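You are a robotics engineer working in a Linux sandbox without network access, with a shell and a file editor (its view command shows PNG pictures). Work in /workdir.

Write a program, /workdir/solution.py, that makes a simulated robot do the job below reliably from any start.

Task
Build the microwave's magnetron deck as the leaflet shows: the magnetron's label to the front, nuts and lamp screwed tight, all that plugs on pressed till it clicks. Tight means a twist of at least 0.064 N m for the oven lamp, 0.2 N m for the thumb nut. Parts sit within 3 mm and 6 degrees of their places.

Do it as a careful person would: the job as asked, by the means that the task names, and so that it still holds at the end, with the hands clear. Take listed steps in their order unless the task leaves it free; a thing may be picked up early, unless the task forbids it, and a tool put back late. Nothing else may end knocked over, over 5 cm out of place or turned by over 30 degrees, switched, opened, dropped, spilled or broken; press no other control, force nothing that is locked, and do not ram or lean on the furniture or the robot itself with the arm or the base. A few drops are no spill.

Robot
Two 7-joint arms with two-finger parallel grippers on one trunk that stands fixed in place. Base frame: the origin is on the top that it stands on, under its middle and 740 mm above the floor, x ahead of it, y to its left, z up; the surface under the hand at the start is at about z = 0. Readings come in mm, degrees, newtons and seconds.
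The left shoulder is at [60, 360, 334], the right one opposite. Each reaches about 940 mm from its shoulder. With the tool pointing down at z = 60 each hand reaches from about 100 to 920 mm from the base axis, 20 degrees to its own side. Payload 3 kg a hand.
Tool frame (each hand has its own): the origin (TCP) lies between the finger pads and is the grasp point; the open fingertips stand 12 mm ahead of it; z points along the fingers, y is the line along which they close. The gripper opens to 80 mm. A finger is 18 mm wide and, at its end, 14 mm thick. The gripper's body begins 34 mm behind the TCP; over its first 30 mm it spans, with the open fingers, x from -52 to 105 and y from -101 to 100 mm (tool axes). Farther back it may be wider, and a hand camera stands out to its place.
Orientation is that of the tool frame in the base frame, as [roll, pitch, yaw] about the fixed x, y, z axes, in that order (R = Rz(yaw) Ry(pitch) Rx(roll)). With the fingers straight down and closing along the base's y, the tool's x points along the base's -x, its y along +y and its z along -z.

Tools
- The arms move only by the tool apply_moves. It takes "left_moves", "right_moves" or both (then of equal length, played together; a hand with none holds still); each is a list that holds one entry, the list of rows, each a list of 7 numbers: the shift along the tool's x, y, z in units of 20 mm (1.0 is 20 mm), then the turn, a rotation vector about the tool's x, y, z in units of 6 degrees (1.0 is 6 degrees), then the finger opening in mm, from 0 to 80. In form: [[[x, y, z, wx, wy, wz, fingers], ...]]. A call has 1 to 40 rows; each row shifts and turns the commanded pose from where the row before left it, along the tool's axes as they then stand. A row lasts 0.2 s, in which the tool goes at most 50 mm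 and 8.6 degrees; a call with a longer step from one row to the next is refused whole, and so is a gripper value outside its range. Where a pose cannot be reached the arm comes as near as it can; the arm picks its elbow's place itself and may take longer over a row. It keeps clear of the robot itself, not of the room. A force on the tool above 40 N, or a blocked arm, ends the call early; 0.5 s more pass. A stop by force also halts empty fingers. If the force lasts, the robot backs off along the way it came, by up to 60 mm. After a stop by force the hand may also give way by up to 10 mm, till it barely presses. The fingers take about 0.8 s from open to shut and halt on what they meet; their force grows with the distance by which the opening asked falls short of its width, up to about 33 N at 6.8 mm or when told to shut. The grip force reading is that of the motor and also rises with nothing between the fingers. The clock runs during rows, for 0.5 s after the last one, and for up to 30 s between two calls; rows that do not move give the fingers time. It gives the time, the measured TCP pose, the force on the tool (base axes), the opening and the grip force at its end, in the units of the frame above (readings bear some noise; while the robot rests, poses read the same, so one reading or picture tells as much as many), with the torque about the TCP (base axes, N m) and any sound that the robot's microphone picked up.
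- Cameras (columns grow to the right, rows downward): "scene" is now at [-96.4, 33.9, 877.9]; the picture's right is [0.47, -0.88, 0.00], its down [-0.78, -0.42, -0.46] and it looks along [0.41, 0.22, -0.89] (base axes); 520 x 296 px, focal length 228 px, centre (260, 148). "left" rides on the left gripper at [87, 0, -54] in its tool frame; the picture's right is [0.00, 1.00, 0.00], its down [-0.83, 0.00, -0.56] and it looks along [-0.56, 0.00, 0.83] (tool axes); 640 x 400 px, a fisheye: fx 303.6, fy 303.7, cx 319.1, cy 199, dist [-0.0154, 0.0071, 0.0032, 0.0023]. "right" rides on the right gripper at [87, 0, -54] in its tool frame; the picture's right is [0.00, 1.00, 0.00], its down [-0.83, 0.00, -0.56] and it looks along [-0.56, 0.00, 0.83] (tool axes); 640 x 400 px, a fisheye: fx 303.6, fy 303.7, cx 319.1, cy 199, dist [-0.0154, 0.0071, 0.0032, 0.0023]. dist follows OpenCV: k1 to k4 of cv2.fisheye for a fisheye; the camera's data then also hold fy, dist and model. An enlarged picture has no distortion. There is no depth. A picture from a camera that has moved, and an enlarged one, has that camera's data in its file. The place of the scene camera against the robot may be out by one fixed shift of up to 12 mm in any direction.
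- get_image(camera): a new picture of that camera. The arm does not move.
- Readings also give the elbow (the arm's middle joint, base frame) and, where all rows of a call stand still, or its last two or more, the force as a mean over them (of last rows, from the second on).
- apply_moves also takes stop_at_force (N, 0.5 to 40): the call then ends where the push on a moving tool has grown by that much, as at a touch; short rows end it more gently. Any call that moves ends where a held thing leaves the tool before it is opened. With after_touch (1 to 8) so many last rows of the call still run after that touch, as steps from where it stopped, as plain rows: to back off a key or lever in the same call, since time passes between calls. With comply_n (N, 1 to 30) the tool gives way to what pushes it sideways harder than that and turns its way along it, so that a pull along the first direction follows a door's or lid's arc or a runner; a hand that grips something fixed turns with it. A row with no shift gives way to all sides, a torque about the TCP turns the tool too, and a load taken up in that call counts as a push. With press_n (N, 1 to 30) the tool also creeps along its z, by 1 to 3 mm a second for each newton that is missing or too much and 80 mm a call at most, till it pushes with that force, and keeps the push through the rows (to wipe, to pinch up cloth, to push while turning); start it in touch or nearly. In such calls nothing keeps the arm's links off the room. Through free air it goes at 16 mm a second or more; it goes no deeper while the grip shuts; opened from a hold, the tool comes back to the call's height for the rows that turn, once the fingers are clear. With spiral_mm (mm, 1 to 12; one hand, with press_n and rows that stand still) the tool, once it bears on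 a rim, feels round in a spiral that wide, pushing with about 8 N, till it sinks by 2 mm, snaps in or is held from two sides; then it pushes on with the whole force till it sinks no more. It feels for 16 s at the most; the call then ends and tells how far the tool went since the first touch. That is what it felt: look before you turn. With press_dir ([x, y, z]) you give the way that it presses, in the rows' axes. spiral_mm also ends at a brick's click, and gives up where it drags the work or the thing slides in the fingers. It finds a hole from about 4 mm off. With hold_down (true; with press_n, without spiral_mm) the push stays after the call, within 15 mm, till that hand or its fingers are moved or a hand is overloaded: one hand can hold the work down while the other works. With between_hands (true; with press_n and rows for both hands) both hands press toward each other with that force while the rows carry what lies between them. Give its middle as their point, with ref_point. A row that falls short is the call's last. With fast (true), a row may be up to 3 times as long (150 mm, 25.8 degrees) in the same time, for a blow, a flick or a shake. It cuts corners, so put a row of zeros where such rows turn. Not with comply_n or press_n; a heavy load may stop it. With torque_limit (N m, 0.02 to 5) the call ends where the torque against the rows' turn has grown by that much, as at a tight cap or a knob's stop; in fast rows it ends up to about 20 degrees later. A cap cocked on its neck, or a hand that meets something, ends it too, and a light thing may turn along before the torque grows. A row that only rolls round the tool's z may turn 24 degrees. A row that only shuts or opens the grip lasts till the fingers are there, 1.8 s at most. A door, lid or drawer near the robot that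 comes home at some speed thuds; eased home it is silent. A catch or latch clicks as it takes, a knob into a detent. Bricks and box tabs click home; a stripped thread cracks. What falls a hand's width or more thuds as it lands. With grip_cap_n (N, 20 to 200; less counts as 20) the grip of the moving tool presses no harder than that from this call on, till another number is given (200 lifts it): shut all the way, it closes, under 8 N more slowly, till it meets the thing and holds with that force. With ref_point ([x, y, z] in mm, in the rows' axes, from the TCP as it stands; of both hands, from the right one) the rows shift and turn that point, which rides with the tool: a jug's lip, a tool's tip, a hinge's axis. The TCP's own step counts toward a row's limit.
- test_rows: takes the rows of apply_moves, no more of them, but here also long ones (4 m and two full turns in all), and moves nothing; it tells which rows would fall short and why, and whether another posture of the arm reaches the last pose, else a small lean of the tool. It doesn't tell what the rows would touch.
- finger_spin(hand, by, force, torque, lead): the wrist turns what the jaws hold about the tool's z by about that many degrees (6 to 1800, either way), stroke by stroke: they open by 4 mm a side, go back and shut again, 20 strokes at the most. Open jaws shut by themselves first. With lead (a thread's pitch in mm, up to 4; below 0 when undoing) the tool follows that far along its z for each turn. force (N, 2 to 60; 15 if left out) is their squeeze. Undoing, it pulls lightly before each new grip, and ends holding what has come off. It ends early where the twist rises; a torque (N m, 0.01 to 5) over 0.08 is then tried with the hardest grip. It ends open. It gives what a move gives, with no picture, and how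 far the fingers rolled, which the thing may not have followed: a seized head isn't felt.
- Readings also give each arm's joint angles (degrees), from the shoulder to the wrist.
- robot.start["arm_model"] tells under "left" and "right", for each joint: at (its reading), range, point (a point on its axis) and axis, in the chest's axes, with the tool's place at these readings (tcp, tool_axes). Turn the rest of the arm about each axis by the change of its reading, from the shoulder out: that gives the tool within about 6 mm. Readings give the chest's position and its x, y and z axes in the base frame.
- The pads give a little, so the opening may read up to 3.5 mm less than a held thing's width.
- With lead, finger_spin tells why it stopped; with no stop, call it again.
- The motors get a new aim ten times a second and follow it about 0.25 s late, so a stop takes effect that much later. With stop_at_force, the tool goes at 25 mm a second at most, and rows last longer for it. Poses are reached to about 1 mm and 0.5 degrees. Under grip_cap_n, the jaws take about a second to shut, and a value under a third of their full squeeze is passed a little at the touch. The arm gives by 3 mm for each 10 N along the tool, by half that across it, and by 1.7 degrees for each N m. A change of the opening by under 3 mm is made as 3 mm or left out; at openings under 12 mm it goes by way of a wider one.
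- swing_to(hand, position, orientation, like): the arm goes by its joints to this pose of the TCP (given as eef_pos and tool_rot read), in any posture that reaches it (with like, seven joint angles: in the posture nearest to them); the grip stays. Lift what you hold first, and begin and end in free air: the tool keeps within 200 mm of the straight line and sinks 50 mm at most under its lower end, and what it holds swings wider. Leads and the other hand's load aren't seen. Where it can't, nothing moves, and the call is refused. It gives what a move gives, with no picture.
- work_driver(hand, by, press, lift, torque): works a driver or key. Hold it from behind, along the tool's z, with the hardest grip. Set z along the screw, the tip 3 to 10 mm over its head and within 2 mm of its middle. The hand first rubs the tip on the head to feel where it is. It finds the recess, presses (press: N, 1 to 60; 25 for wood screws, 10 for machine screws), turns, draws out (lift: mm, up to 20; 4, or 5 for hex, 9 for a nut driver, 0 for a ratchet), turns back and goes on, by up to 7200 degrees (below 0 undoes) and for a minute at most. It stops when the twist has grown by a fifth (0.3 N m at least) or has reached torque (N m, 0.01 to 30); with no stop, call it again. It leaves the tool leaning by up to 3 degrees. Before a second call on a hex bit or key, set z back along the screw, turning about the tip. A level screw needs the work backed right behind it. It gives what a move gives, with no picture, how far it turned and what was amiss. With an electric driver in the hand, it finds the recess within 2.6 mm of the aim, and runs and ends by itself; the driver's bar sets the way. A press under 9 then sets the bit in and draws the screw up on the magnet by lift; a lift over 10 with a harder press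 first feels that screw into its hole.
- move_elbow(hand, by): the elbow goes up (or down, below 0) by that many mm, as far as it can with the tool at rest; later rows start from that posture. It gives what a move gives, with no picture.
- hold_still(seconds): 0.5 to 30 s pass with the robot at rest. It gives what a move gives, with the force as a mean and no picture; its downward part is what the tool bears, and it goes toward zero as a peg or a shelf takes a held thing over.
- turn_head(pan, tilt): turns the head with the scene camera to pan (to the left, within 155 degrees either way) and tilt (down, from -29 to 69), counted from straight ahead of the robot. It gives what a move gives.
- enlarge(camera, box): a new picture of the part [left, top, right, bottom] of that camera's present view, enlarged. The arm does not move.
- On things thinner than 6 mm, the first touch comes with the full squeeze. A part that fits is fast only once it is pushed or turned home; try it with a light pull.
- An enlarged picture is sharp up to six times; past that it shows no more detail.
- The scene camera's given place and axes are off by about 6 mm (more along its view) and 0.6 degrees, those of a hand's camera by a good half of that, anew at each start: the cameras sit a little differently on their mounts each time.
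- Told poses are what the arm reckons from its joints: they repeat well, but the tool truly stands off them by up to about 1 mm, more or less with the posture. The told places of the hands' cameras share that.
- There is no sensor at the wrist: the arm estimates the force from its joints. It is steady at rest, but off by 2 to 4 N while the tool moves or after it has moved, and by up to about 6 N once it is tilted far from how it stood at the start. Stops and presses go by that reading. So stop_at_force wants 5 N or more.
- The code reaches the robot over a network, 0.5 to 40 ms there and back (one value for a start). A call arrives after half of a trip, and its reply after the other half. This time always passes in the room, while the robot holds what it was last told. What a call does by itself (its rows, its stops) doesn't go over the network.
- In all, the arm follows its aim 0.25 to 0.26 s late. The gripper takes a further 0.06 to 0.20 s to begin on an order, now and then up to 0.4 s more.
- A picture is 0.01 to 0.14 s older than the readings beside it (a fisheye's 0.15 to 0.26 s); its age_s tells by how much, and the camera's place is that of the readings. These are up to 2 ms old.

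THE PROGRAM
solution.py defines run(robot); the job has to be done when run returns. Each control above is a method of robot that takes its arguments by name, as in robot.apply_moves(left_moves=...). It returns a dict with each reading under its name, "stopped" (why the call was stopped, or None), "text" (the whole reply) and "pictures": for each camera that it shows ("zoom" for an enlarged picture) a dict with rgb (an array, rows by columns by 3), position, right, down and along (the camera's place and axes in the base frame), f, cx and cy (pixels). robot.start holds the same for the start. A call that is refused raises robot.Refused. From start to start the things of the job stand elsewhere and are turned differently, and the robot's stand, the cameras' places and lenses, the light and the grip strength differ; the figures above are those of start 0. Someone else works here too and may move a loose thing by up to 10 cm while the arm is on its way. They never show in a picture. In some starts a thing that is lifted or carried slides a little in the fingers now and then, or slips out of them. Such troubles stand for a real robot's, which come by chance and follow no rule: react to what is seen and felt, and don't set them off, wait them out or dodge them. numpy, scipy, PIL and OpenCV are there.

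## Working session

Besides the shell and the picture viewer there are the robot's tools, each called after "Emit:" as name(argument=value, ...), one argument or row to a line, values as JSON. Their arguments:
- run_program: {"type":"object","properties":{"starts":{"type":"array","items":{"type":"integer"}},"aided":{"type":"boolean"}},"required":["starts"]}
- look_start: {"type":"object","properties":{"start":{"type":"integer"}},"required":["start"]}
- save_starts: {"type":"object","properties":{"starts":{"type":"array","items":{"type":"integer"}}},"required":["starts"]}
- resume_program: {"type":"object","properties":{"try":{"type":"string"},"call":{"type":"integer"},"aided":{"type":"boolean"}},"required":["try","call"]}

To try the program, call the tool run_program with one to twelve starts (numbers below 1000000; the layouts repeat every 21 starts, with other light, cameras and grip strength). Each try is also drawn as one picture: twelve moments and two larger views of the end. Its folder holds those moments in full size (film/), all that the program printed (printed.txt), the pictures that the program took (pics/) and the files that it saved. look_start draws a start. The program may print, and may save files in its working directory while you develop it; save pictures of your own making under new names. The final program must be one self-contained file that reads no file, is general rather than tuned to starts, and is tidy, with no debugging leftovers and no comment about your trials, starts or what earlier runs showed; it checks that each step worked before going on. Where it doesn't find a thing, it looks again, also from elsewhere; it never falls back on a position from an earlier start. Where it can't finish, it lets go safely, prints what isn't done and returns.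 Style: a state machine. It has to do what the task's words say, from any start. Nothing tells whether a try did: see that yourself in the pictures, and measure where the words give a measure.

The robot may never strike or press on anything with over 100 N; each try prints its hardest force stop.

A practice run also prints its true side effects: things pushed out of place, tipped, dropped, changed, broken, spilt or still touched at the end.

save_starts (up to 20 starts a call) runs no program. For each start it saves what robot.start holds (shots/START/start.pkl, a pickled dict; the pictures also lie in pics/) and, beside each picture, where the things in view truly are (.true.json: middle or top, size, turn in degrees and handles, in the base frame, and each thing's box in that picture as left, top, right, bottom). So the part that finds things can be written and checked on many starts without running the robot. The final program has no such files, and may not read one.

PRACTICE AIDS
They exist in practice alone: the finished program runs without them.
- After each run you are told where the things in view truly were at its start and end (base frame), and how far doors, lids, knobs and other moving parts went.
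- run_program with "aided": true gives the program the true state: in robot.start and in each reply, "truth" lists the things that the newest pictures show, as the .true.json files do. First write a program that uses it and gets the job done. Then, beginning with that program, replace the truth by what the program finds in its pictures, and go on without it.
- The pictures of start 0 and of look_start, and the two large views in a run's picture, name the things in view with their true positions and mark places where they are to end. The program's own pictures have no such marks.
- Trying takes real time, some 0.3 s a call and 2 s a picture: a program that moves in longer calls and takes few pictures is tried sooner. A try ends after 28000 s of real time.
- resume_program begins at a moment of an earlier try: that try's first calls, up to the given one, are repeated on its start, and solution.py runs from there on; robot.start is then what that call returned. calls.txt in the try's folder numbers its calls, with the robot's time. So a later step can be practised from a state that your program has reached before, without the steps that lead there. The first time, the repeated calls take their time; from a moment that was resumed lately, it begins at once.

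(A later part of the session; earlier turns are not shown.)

```bash
cd /workdir/dev; wc -l src/*.py *.py; cat src/a_geom.py src/b_shapes.py
```

```text
   263 src/a_geom.py
   203 src/b_shapes.py
   212 src/c_fit.py
   256 src/c_search.py
   255 src/d_arm.py
   218 src/e_body.py
   262 src/f_plan.py
    39 src/g_steps.py
   312 src/h_job.py
   241 a_geom_old.py
   135 c_fit_old.py
    11 ck.py
    22 data.py
   105 ex.py
    15 fake.py
    15 fit_deck.py
     8 fit_fing.py
    32 fit_parts.py
    70 harness.py
    58 kin.py
     4 lib.py
    27 meas.py
    80 models.py
    14 mont.py
     6 mup.py
    65 pfit.py
    53 refit.py
    14 sv.py
    15 t1.py
    17 t2.py
    12 t3.py
    13 tcol.py
    35 tdet.py
    20 tplan.py
    15 tstroke.py
  3122 total
import heapq
import itertools
from dataclasses import dataclass, field
from functools import cache, cached_property, lru_cache, reduce

import cv2
import numpy as np
from scipy.sparse.csgraph import dijkstra
from scipy.spatial import ConvexHull
from scipy.spatial.transform import Rotation

# ---------------------------------------------------------------------------
# Rigid motions (4 x 4 matrices; mm and degrees)
# ---------------------------------------------------------------------------

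X, Y, Z = np.eye(3)


def unit(v):
    v = np.asarray(v, float)
    return v / np.maximum(np.linalg.norm(v, axis=-1, keepdims=True), 1e-12)


def frame(position=(0, 0, 0), axes=None):
    pose = np.eye(4)
    pose[:3, 3] = position
    if axes is not None:
        pose[:3, :3] = axes
    return pose


def shift(x=0.0, y=0.0, z=0.0):
    return frame((x, y, z))


def turn(axis, degrees=1.0):
    return frame(axes=cv2.Rodrigues(np.radians(np.asarray(axis, float) * degrees))[0])


def inv(pose):
    return frame(-pose[:3, 3] @ pose[:3, :3], pose[:3, :3].T)


def move(pose, points):
    return np.asarray(points, float) @ pose[:3, :3].T + pose[:3, 3]


def rotvec(pose):
    return Rotation.from_matrix(pose[:3, :3]).as_rotvec(degrees=True)


def angle(a, b):
    return float(np.degrees(np.arccos(np.clip(np.dot(unit(a), unit(b)), -1, 1))))


def gap(a, b):
    """Distance and angle between two poses."""
    cosine = (np.sum(a[:3, :3] * b[:3, :3]) - 1) / 2
    return float(np.linalg.norm(a[:3, 3] - b[:3, 3])), float(np.degrees(np.arccos(np.clip(cosine, -1, 1))))


def blend(a, b, share):
    return frame(a[:3, 3] + (b[:3, 3] - a[:3, 3]) * share, a[:3, :3]) @ turn(rotvec(inv(a) @ b), share)


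def align(a, b):
    """The smallest turn that takes direction a to direction b."""
    axis = np.cross(a, b)
    if np.linalg.norm(axis) < 1e-9:
        axis = np.cross(a, X if abs(unit(a)[0]) < 0.9 else Y)
    return turn(unit(axis), angle(a, b))


# ---------------------------------------------------------------------------
# Shapes: every thing is a set of convex solids
# ---------------------------------------------------------------------------

class Solid:
    """The hull of `points`, grown by `rounding`. `weight` says how far its edges count in a picture."""

    def __init__(self, points, colour=None, rounding=0.0, weight=1.0, coarse=None):
        self.points = np.asarray(points, float)
        self.colour, self.rounding, self.weight = colour, rounding, weight
        self.corners = self.points if coarse is None else coarse
        planes = ConvexHull(self.corners).equations
        self.planes = planes[np.unique(planes.round(4), axis=0, return_index=True)[1]] - [0, 0, 0, rounding]
        self.centre = (self.points.min(0) + self.points.max(0)) / 2
        self.radius = np.linalg.norm(self.points - self.centre, axis=1).max() + 2 * rounding

    def distance(self, points):
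        return (points @ self.planes[:, :3].T + self.planes[:, 3]).max(-1)

    def blocks(self, eye, points, slack):
        """Which sight lines from `eye` to `points` cut more than `slack` into this solid."""
        normals = self.planes[:, :3]
        start = normals @ eye + self.planes[:, 3] + slack
        rate = (points - eye) @ normals.T
        cut = -start / np.where(np.abs(rate) < 1e-9, 1e-9, rate)
        entry = np.where(rate <= -1e-9, cut, 0).max(1)
        return entry < np.minimum(np.where(rate > -1e-9, cut, 1).min(1), 1)


def span(size):
    return (-size / 2, size / 2) if np.isscalar(size) else size


def box(x, y, z, colour=None, rounding=0.0, weight=1.0, at=(0, 0)):
    """Each side is a centred length or a (from, to) pair."""
    sides = [(span(s)[0] + rounding, span(s)[1] - rounding) for s in (x, y, z)]
    return Solid(np.array(list(itertools.product(*sides))) + [*at, 0], colour, rounding, weight)


def lathe(profile, colour=None, at=(0, 0), weight=1.0, stretch=(0, 0), scale=(1, 1), pose=np.eye(4)):
    """A convex profile of (radius, z) turned about z; `stretch` pulls the quarters apart into a rounded oblong."""
    def points(count):
        around = (np.arange(count) + 0.5) * 2 * np.pi / count
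        ring = np.column_stack([np.cos(around), np.sin(around)])
        grow = 1 / np.cos(np.pi / count) ** 0.7
        return move(pose, np.vstack([np.column_stack([ring * r * grow * scale + np.sign(ring) * stretch + at,
                                                      np.full(count, z)]) for r, z in profile]))
    return Solid(points(40), colour, 0.0, weight, points(12))


def cylinder(radius, z, colour=None, **more):
    return lathe([(radius, span(z)[0]), (radius, span(z)[1])], colour, **more)


def joined(first, second):
    """The hull of two solids."""
    return Solid(np.vstack([first.points, second.points]), first.colour,
                 coarse=np.vstack([first.corners, second.corners]))


def hole(radius, z, facing=1, colour=None, **more):
    """The rim of a hole, or a round mark, in the face at height z."""
    return cylinder(radius, (z - 0.8 * facing, z + 0.03 * facing), colour, **more)


def patch(x, y, z, facing=1, colour=None, **more):
    """The rim of an oblong opening, or a label, in the face at height z."""
    return box(x, y, (z - 0.8 * facing, z + 0.03 * facing), colour, **more)


def hull_edges(points):
    """The edges of the points' hull: both ends, and the normals of the two faces that meet there."""
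    hull = ConvexHull(points)
    normals = hull.equations[:, :3]
    return [(*points[np.delete(corners, k)], normals[face], normals[other])
            for face, (corners, others) in enumerate(zip(hull.simplices, hull.neighbors))
            for k, other in enumerate(others) if other > face and normals[face] @ normals[other] < 0.99999]


class Shape:
    """Solids with sample points along their edges and over their faces. `blocks` are rough boxes around them."""

    def __init__(self, solids, spacing=1.5, blocks=None):
        self.solids = solids
        corners = np.vstack([s.corners + sign * s.rounding for s in solids for sign in (-1, 1)])
        self.low, self.high = corners.min(0), corners.max(0)
        self.centre = (self.low + self.high) / 2
        self.radius = np.linalg.norm(corners - self.centre, axis=1).max()
        self.corners = corners[ConvexHull(corners).vertices]
        self.centres = np.array([s.centre for s in solids])
        self.radii = np.array([s.radius for s in solids])
        self.spacing = spacing
        self.blocks = blocks or [(frame(self.centre), self.high - self.centre)]

    def distance(self, points, within=np.inf):
        """Signed distance of the points from the shape (a lower bound), cut off at `within`."""
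        result = np.full(len(points), float(within))
        for solid in self.solids:
            near = ((points - solid.centre) ** 2).sum(1) < (solid.radius + within) ** 2
            if near.any():
                result[near] = np.minimum(result[near], solid.distance(points[near]))
        return result

    def lowest(self, pose):
        return min(move(pose, solid.points)[:, 2].min() - solid.rounding for solid in self.solids)

    def hides(self, eye, points, slack=0.25, owner=None):
        """Which of the points can't be seen from `eye` for this shape."""
        hidden = np.zeros(len(points), bool)
        rays = unit(points - eye)
        offsets = self.centres - eye
        near = (offsets ** 2).sum(1) - np.maximum(rays @ offsets.T, 0) ** 2 < (self.radii - min(slack, 0)) ** 2
        for index in np.flatnonzero(near.any(0)):
            test = near[:, index] & ~hidden
            if owner is not None:
                test &= owner != index
            if test.any():
                hidden[test] = self.solids[index].blocks(eye, points[test], slack)
        return hidden

    @cached_property
    def edges(self):
        """Samples along the edges: place, direction, the two faces' normals, rounding, weight, crease, solid."""
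        rows = []
        for index, solid in enumerate(self.solids):
            if not solid.weight:
                continue
            for a, b, first, second in hull_edges(solid.points):
                length = np.linalg.norm(b - a)
                count = max(1, round(length / self.spacing))
                weight = solid.weight * min(1.0, length / self.spacing)
                crease = (first @ second < 0.5) / (1 + 3 * solid.rounding)
                rest = [*((b - a) / length), *first, *second, solid.rounding, weight, crease, index]
                rows += [[*(a + (b - a) * (k + 0.5) / count), *rest] for k in range(count)]
        return np.array(rows)

    @cached_property
    def wires(self):
        """Points along the edges of the coarse solids, for clearances."""
        return np.vstack([np.linspace(a, b, 2 + int(np.linalg.norm(b - a) / max(3.0, self.spacing)))
                          + unit(first + second) * solid.rounding
                          for solid in self.solids for a, b, first, second in hull_edges(solid.corners)])

    @cached_property
    def outline(self):
        """A few points spread over the shape's edges."""
        picked = [self.wires[np.argmax(np.linalg.norm(self.wires - self.centre, axis=1))]]
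        apart = np.full(len(self.wires), np.inf)
        while apart.max() > max(10.0, self.radius / 4):
            apart = np.minimum(apart, np.linalg.norm(self.wires - picked[-1], axis=1))
            picked.append(self.wires[np.argmax(apart)])
        return np.array(picked)

    @cached_property
    def faces(self):
        """Points on the outer surface: positions, normals, and the index of the solid of each."""
        random = np.random.default_rng(0)
        cell = (1.6 * self.spacing) ** 2
        rows = []
        for index, solid in enumerate(self.solids):
            hull = ConvexHull(solid.points)
            triangles = solid.points[hull.simplices]
            areas = np.linalg.norm(np.cross(*(triangles[:, 1:] - triangles[:, :1]).swapaxes(0, 1)), axis=1) / 2
            picked = np.searchsorted(np.cumsum(areas), np.arange(0.5, areas.sum() / cell) * cell)
            normals = hull.equations[picked, :3]
            points = np.einsum('nk,nkj->nj', random.dirichlet([1, 1, 1], len(picked)), triangles[picked])
            rows.append(np.column_stack([points + normals * solid.rounding, normals, np.full(len(picked), index)]))
        rows = np.vstack(rows)
        probes = rows[:, :3] + rows[:, 3:6] * 0.01
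        buried = np.any([(s.distance(probes) < 0) & (rows[:, 6] != i) for i, s in enumerate(self.solids)], axis=0)
        rows = random.permutation(rows[~buried])
        return rows[:, :3], rows[:, 3:6], rows[:, 6].astype(int)

    def contour(self, eye):
        """Edge samples in sight from `eye`: points, tangents and weights."""
        edges = self.edges
        sight = eye - edges[:, :3]
        first, second = (edges[:, 6:9] * sight).sum(1) > 0, (edges[:, 9:12] * sight).sum(1) > 0
        rows = np.flatnonzero((first != second) | (first & (edges[:, 14] > 0)))
        edges, sight, outline = edges[rows], sight[rows], (first != second)[rows]
        outward = unit(edges[:, 6:9] + edges[:, 9:12])
        side = np.cross(edges[:, 3:6], unit(sight))
        side_on = np.linalg.norm(side, axis=1)
        side = unit(side) * np.sign((side * outward).sum(1))[:, None]
        points = edges[:, :3] + np.where(outline[:, None], side, outward) * edges[:, 12:13]
        weights = edges[:, 13] * np.where(outline, 1.0, 0.7 * edges[:, 14]) * side_on
        keep = (side_on > 0.15) & ~self.hides(eye, points, owner=edges[:, 15])
        return points[keep], edges[keep, 3:6], weights[keep]


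# ---------------------------------------------------------------------------
# The things of the job
# ---------------------------------------------------------------------------

BOTH = (-1, 1)
ROUND = 24


@dataclass(eq=False)
class Kind:
    """What is known of one kind of thing, in its own frame (z up as it is fitted).

    key: the colour by which it is spotted.  key_area: the smallest patch of that colour worth a look, in square mm.
    fold: how many equal turns about `axis` leave it the same.  flips: it may also go in upside down.
    downs: the directions that may point at the table when it lies loose.
    grips: (middle between the pads, closing axis, width, cost) of each way to hold it.
    flat: it stands level on the table, and other things may lie on it.
    """
    name: str
    shape: Shape
    key: str = None
    key_area: float = 0.0
    fold: int = 1
    flips: bool = False
    downs: tuple = (-Z,)
    grips: tuple = ()
    axis: np.ndarray = field(default_factory=lambda: Z)
    flat: bool = False

    def __post_init__(self):
        turns = [turn(self.axis, 360 * k / self.fold) for k in range(self.fold)]
        if self.flips:
            turns += [spin @ frame(self.shape.centre) @ turn(Y, 180) @ frame(-self.shape.centre) for spin in turns]
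        self.turns = np.array(turns)
        self.slack = (8, (10, 10, 12)) if self.grips else ((20, 20, 0.1), (0.05, 0.05, 6))

    def resting(self, down):
        """Its pose on a level surface through the origin, with its middle over the origin."""
        pose = align(down, -Z)
        middle = move(pose, self.shape.centre)
        return shift(-middle[0], -middle[1], -self.shape.lowest(pose)) @ pose

    def stands(self, down):
        """Whether it can be set down with this side below and will stay so."""
        corners = move(self.resting(down), self.shape.corners)
        feet = corners[corners[:, 2] < 1.5, :2]
        if self.fold == ROUND and abs(unit(down) @ self.axis) < 0.5:
            return np.ptp(feet, axis=0).max() > 11
        return min(-feet.min(0).max(), feet.max(0).min()) > 0.09 * corners[:, 2].max()

    def period(self, down):
        """The turn about the vertical after which it rests the same."""
        return 360 / sum(angle(spin[:3, :3] @ down, down) < 1 for spin in self.turns)

    def nearest(self, pose, to):
        """Of the poses in which it looks the same as in `pose`, the one turned least from `to`."""
        alike = pose @ self.turns
        pose = alike[np.argmax((alike[:, :3, :3] * to[:3, :3]).sum((1, 2)))]
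        if self.fold == ROUND:
            pose = pose @ turn(self.axis, rotvec(inv(pose) @ to) @ self.axis)
        return pose

    def misfit(self, a, b):
        """How far its middle, and by how many degrees it, differs between two poses."""
        centre = frame(self.shape.centre)
        return gap(self.nearest(a, b) @ centre, b @ centre)

    def same(self, a, b, mm, degrees):
        distance, turned = self.misfit(a, b)
        return distance < mm and turned < degrees


def deck_solids():
    solids = [box(429.5, 199.5, (9, 12), 'metal', 0.8), box(420, 190, (0, 9), weight=0),
              box(79.4, 181, (12, 36), 'metal', 0.8, at=(-110, 0)),
              cylinder(12.5, (36, 39.2), 'metal', at=(-110, 0)), hole(10, 39.2, 1, 'dark', at=(-110, 0)),
              cylinder(16, (12, 16), 'white', at=(-190, -50)), cylinder(12.9, (16, 32.1), 'white', at=(-190, -50)),
              hole(8.25, 32.1, 1, 'dark', at=(-190, -50)), patch(69.8, 21.7, 12, 1, 'brass', at=(-18.2, -83.2)),
              box(57.7, 39.6, (12, 33.8), 'black', 0.3, at=(165, 60)), patch(52.2, 34, 33.8, at=(165, 60)),
              box(35.9, 35.9, (12, 23.9), 'black', 0.3, at=(165, -5)),
              box(49.7, 25.7, (12, 15.9), 'black', 0.3, at=(165, -66))]
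    for side in BOTH:
        solids += [cylinder(8.1, (36, 40.5), 'metal', at=(-110, 75 * side)),
                   cylinder(3, (40.5, 58.6), 'metal', at=(-110, 75 * side)),
                   cylinder(3, (12, 27), 'metal', at=(-18, 45 * side)),
                   cylinder(3, (12, 44), 'metal', at=(65, 68 * side)),
                   patch(4, 9.2, 23.9, at=(165 + 7 * side, -5))]
        solids += [box(5.8, y, (15.9, 25.3), 'brass', at=(165 + 14.5 * side, -66)) for y in ((-8.3, -5.6), (5.6, 8.3))]
    return solids


def magnetron_solids():
    solids = [box(47.7, 179.6, (0, 3), 'metal'), box(85.6, 73.6, (3, 55), 'metal'),
              box(49.7, 58, (55, 85.2), 'metal', 1.5, at=(-16, 0)), patch(41.9, 49.9, 85.3, 1, 'black', at=(-16, 0)),
              lathe([(4, 55), (4, 60), (3.2, 61)], 'brass', at=(30, 0)), cylinder(8, (-20, 0), weight=0)]
    for side in BOTH:
        solids += [hole(4, 3, at=(0, 75 * side)),
                   hole(1, 85.4, 1, 'orange', at=(-16 + 10 * side, 0), scale=(6.8, 19))]
    return solids


def motor_solids():
    solids = [box(31.7, 163.6, (0, 3.8), 'metal', 0.3), box(53.6, (-29.9, 12), (3.8, 33.5), 'iron'),
              cylinder(8.55, (33.5, 39.8), 'metal'), lathe([(3, 39.8), (3, 52.8), (2, 53.8)], 'metal'),
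              box(37.8, (12, 29.3), (4.7, 32.4), 'orange', 4, weight=0.5)]
    for side in BOTH:
        solids += [hole(4, 3.8, at=(0, 68 * side)), box(8, (12, 29.9), (4, 33.8), 'white', 0.8, at=(23 * side, 0))]
    return solids


def duct_solids():
    solids = [box(43.7, 67.7, (83.3, 85.9), 'teal', 0.3), box(32, 15.9, (85.9, 100), 'teal', 1.8)]
    for side in BOTH:
        solids += [box(43.7, 2.6, (0, 83.3), 'teal', 0.3, at=(0, 32.55 * side)),
                   cylinder(8.55, (0, 7.9), 'teal', at=(0, 45 * side)), hole(3.5, 7.9, at=(0, 45 * side))]
    return solids


def capacitor_solids():
    can = joined(cylinder(13.4, (0, 78.6), 'mirror', at=(11.5, 0), stretch=(0, 2.4)),
                 cylinder(7.5, (0, 78.6), at=(-17.3, 0), stretch=(0, 8.3)))
    return [can, box(27.8, 11.9, (79, 88.6), 'black', 1.2), box(40, 24, (78.5, 78.7), 'white', weight=0),
            *[box(24.3, 0.8, (33.6, 63.9), 'white', at=(0, 15.5 * side)) for side in BOTH]]


DECK = Kind('deck', Shape(deck_solids(), 3), 'brass', 600, flat=True)
GROMMET = Kind('grommet', Shape([cylinder(9.48, (0, 12), 'black'), hole(3.5, 12, weight=0.5),
                                 hole(3.5, 0, -1, weight=0.5)], 1),
               'black', 90, ROUND, True, (-Z, X), [((0, 0, 6), Y, 19, 0)])
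GASKET = Kind('gasket', Shape([cylinder(20.85, (0, 4), 'brass'), hole(13.8, 4), hole(13.8, 0, -1)]),
              'brass', 150, ROUND, True, (-Z,), [((0, 0, 2), Y, 41.5, 0)])
MAGNETRON = Kind('magnetron', Shape(magnetron_solids(), 3, [(shift(z=33), np.array([43, 37, 53])),
                                                            (shift(z=2), np.array([24, 90, 2]))]),
                 'orange', 100, 1, False,
                 (-Z, (0, 0.25, -1), (0, -0.25, -1), X, -X), [((-16, 0, 71), X, 50, 0), ((-4, 0, 45), Y, 74, 2), ((-8, 0, 71), Y, 58, 1)])
MOTOR = Kind('motor', Shape(motor_solids(), 2.5), 'orange', 100, 1, False, (-Z, X, -X), [((0, -2, 22), X, 54, 0)])
NUT = Kind('nut', Shape([lathe([(12.85, 5), (12.85, 14), (12.5, 15)], 'brass'), cylinder(8.6, (0, 5), 'brass'),
                         hole(3.3, 15), hole(3.3, 0, -1)], 1),
           'brass', 120, ROUND, False, (-Z, Z, X), [((0, 0, 10), Y, 25.5, 0)])
LID = Kind('lid', Shape([box(55.8, 63.8, (0, 10.9), 'black', 0.6), box(16.2, 39.7, (10.9, 22.9), 'black', 1.8),
                         patch(50, 58, 0, -1)], 2),
           'black', 900, 2, False, (-Z, Z), [((0, 0, 17.5), X, 16, 0), ((0, 0, 17.5), Y, 40, 0.5), ((0, 0, 6), X, 56, 2)])
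CUTOUT = Kind('cutout', Shape([cylinder(9.5, (0, 7.1), 'metal'), cylinder(9.5, (7.1, 22), 'orange'),
                               cylinder(2.8, (22, 25), 'black'), hole(5.3, 0, -1)], 1),
              'orange', 60, ROUND, False, (X, -Z), [((0, 0, 14), Y, 19, 0)])
DUCT = Kind('duct', Shape(duct_solids(), 2.5), 'teal', 700, 2, False, (-Z, X),
            [((0, 0, 93), Y, 16, 0), ((0, 0, 93), X, 32, 0.5), ((0, 0, 72), Y, 68, 3)])
WHEEL = Kind('wheel', Shape([cylinder(28, (0, 2), 'white'), cylinder(28, (26, 28), 'white'), hole(22.4, 28),
                             cylinder(27, (2, 26), 'white', weight=0.3)], 2),
             'white', 300, ROUND, False, (-Z, Z, X), [((0, 0, 20), Y, 55, 0)])
CAPACITOR = Kind('capacitor', Shape(capacitor_solids(), 2), 'black', 90, 1, False, (-Z, Y, -Y, -X, X),
                 [((0, 0, z), axis, width, cost + abs(z - 66) / 12)
                  for z in (66, 42) for axis, width, cost in ((Y, 31.5, 0), (X, 49.7, 1.5))])
RELAY = Kind('relay', Shape([box(29.8, 27.6, (0, 31.9), 'brass', 1.2),
                             *[box(1.2, 5.8, (-8, 0), 'brass', weight=2, at=(7 * side, 0)) for side in BOTH]]),
             'brass', 300, 2, False, (Y, X, Z), [((0, 0, 19), X, 30, 0), ((0, 0, 19), Y, 28, 0)])
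FUSE = Kind('fuse', Shape([cylinder(5, z, colour, pose=turn(Y, 90)) for z, colour in
                           (((-18.65, -10.5), 'metal'), ((-10.5, 10.5), 'white'), ((10.5, 18.65), 'metal'))], 1),
            'white', 80, ROUND, True, (-Z,), [((0, 0, 0), Y, 10, 0)], X)
BOOT = Kind('boot', Shape([box(35.9, 20, (0, 9), 'red', 0.3), box(35.8, 19.8, (7, 18.7), 'red', 2),
                           patch(30, 14, 0, -1)]),
            'red', 150, 2, False, (-Z, Y, Z, X), [((0, 0, 11), Y, 20, 0), ((0, 0, 11), X, 36, 0.5)])
LAMP = Kind('lamp', Shape([lathe([(4, 0), (6.6, 3.3), (6.6, 18)], 'brass'),
                           lathe([(6.9, 18), (12.4, 26), (12.4, 43.5), (11, 47), (4, 54)], 'white')]),
            'white', 150, ROUND, False, (X, (1, 0, -0.24), -Z), [((0, 0, 37), Y, 25, 0)])

TRAYS = (
    Kind('lamp tray', Shape([box(269, 69.2, (0, 8), 'blue', 1), cylinder(11.8, (8, 22), 'blue', at=(-100, 0)),
                             cylinder(11.8, (8, 21.5), 'blue', at=(100, 0))], 3), 'blue', 1500, flat=True),
    Kind('fuse tray', Shape([box(280.5, 69.2, (0, 8), 'blue', 1),
                             *[box(4, 28, (8, 18), 'blue', 0.5, at=(-110 + 12 * side, 0)) for side in BOTH],
                             *[box(6, 17.6, (8, 20.8), 'blue', 0.5, at=(-45 + 14.6 * side, 0)) for side in BOTH]], 3),
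         'blue', 1500, flat=True),
    Kind('nut tray', Shape([box(180, 100, (0, 8), 'blue', 1),
                            *[cylinder(2, (8, 13.5), 'blue', at=(x, 28 * side), weight=0)
                              for x in (-60, 0, 60) for side in BOTH]], 3), 'blue', 1500, 2, flat=True),
    Kind('magnetron stand', Shape([box(76, 116, (0, 8), 'blue', 1), box(70, 84, (8, 32.5), 'blue', weight=0)], 3),
         'blue', 200, 2, flat=True))
LONG_TRAYS, NUT_TRAY, STAND = TRAYS[:2], TRAYS[2], TRAYS[3]
LEAFLET = Kind('leaflet', Shape(
    [Solid([(x, y, z) for x in (-210, 210) for y, z in ((0, 0), (0, 4), (150, 264), (152, 262))], 'white'),
     box(416, (6, 200), (0, 4), weight=0)], 6,
    [(turn(X, -30) @ shift(0, 90, 150), np.array([212, 94, 156]))]), 'white', 20000)
WALL = Kind('wall', Shape([box(3000, (0, 200), (0, 1500))], 200))
MAST = Kind('mast', Shape(
    [cylinder(47, (0, 55)), cylinder(34, (55, 90)), box((-115, 77), 56, (84, 105)),
     Solid([(x - 0.17 * z, y, z) for x in (-8, 32) for y in (-18, 18) for z in (105, 800)]),
     *[lathe([(76, 0), (76, 20), (58, 140)], at=(25, 360 * side), stretch=(42, 8)) for side in BOTH]], 6,
    [(shift(0, 0, 42), np.array([47, 47, 42])), (shift(-19, 0, 95), np.array([96, 28, 11])),
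     (turn(Y, -9.6) @ shift(12, 0, 460), np.array([22, 20, 355])), (shift(-130, 0, 880), np.array([110, 100, 90]))]))
UNKNOWN = Kind('what is not yet seen', Shape([box((100, 900), 2400, (0, 130))], 200))


@dataclass(eq=False)
class Thing:
    kind: Kind
    pose: np.ndarray

    @property
    def middle(self):
        return move(self.pose, self.kind.shape.centre)
```

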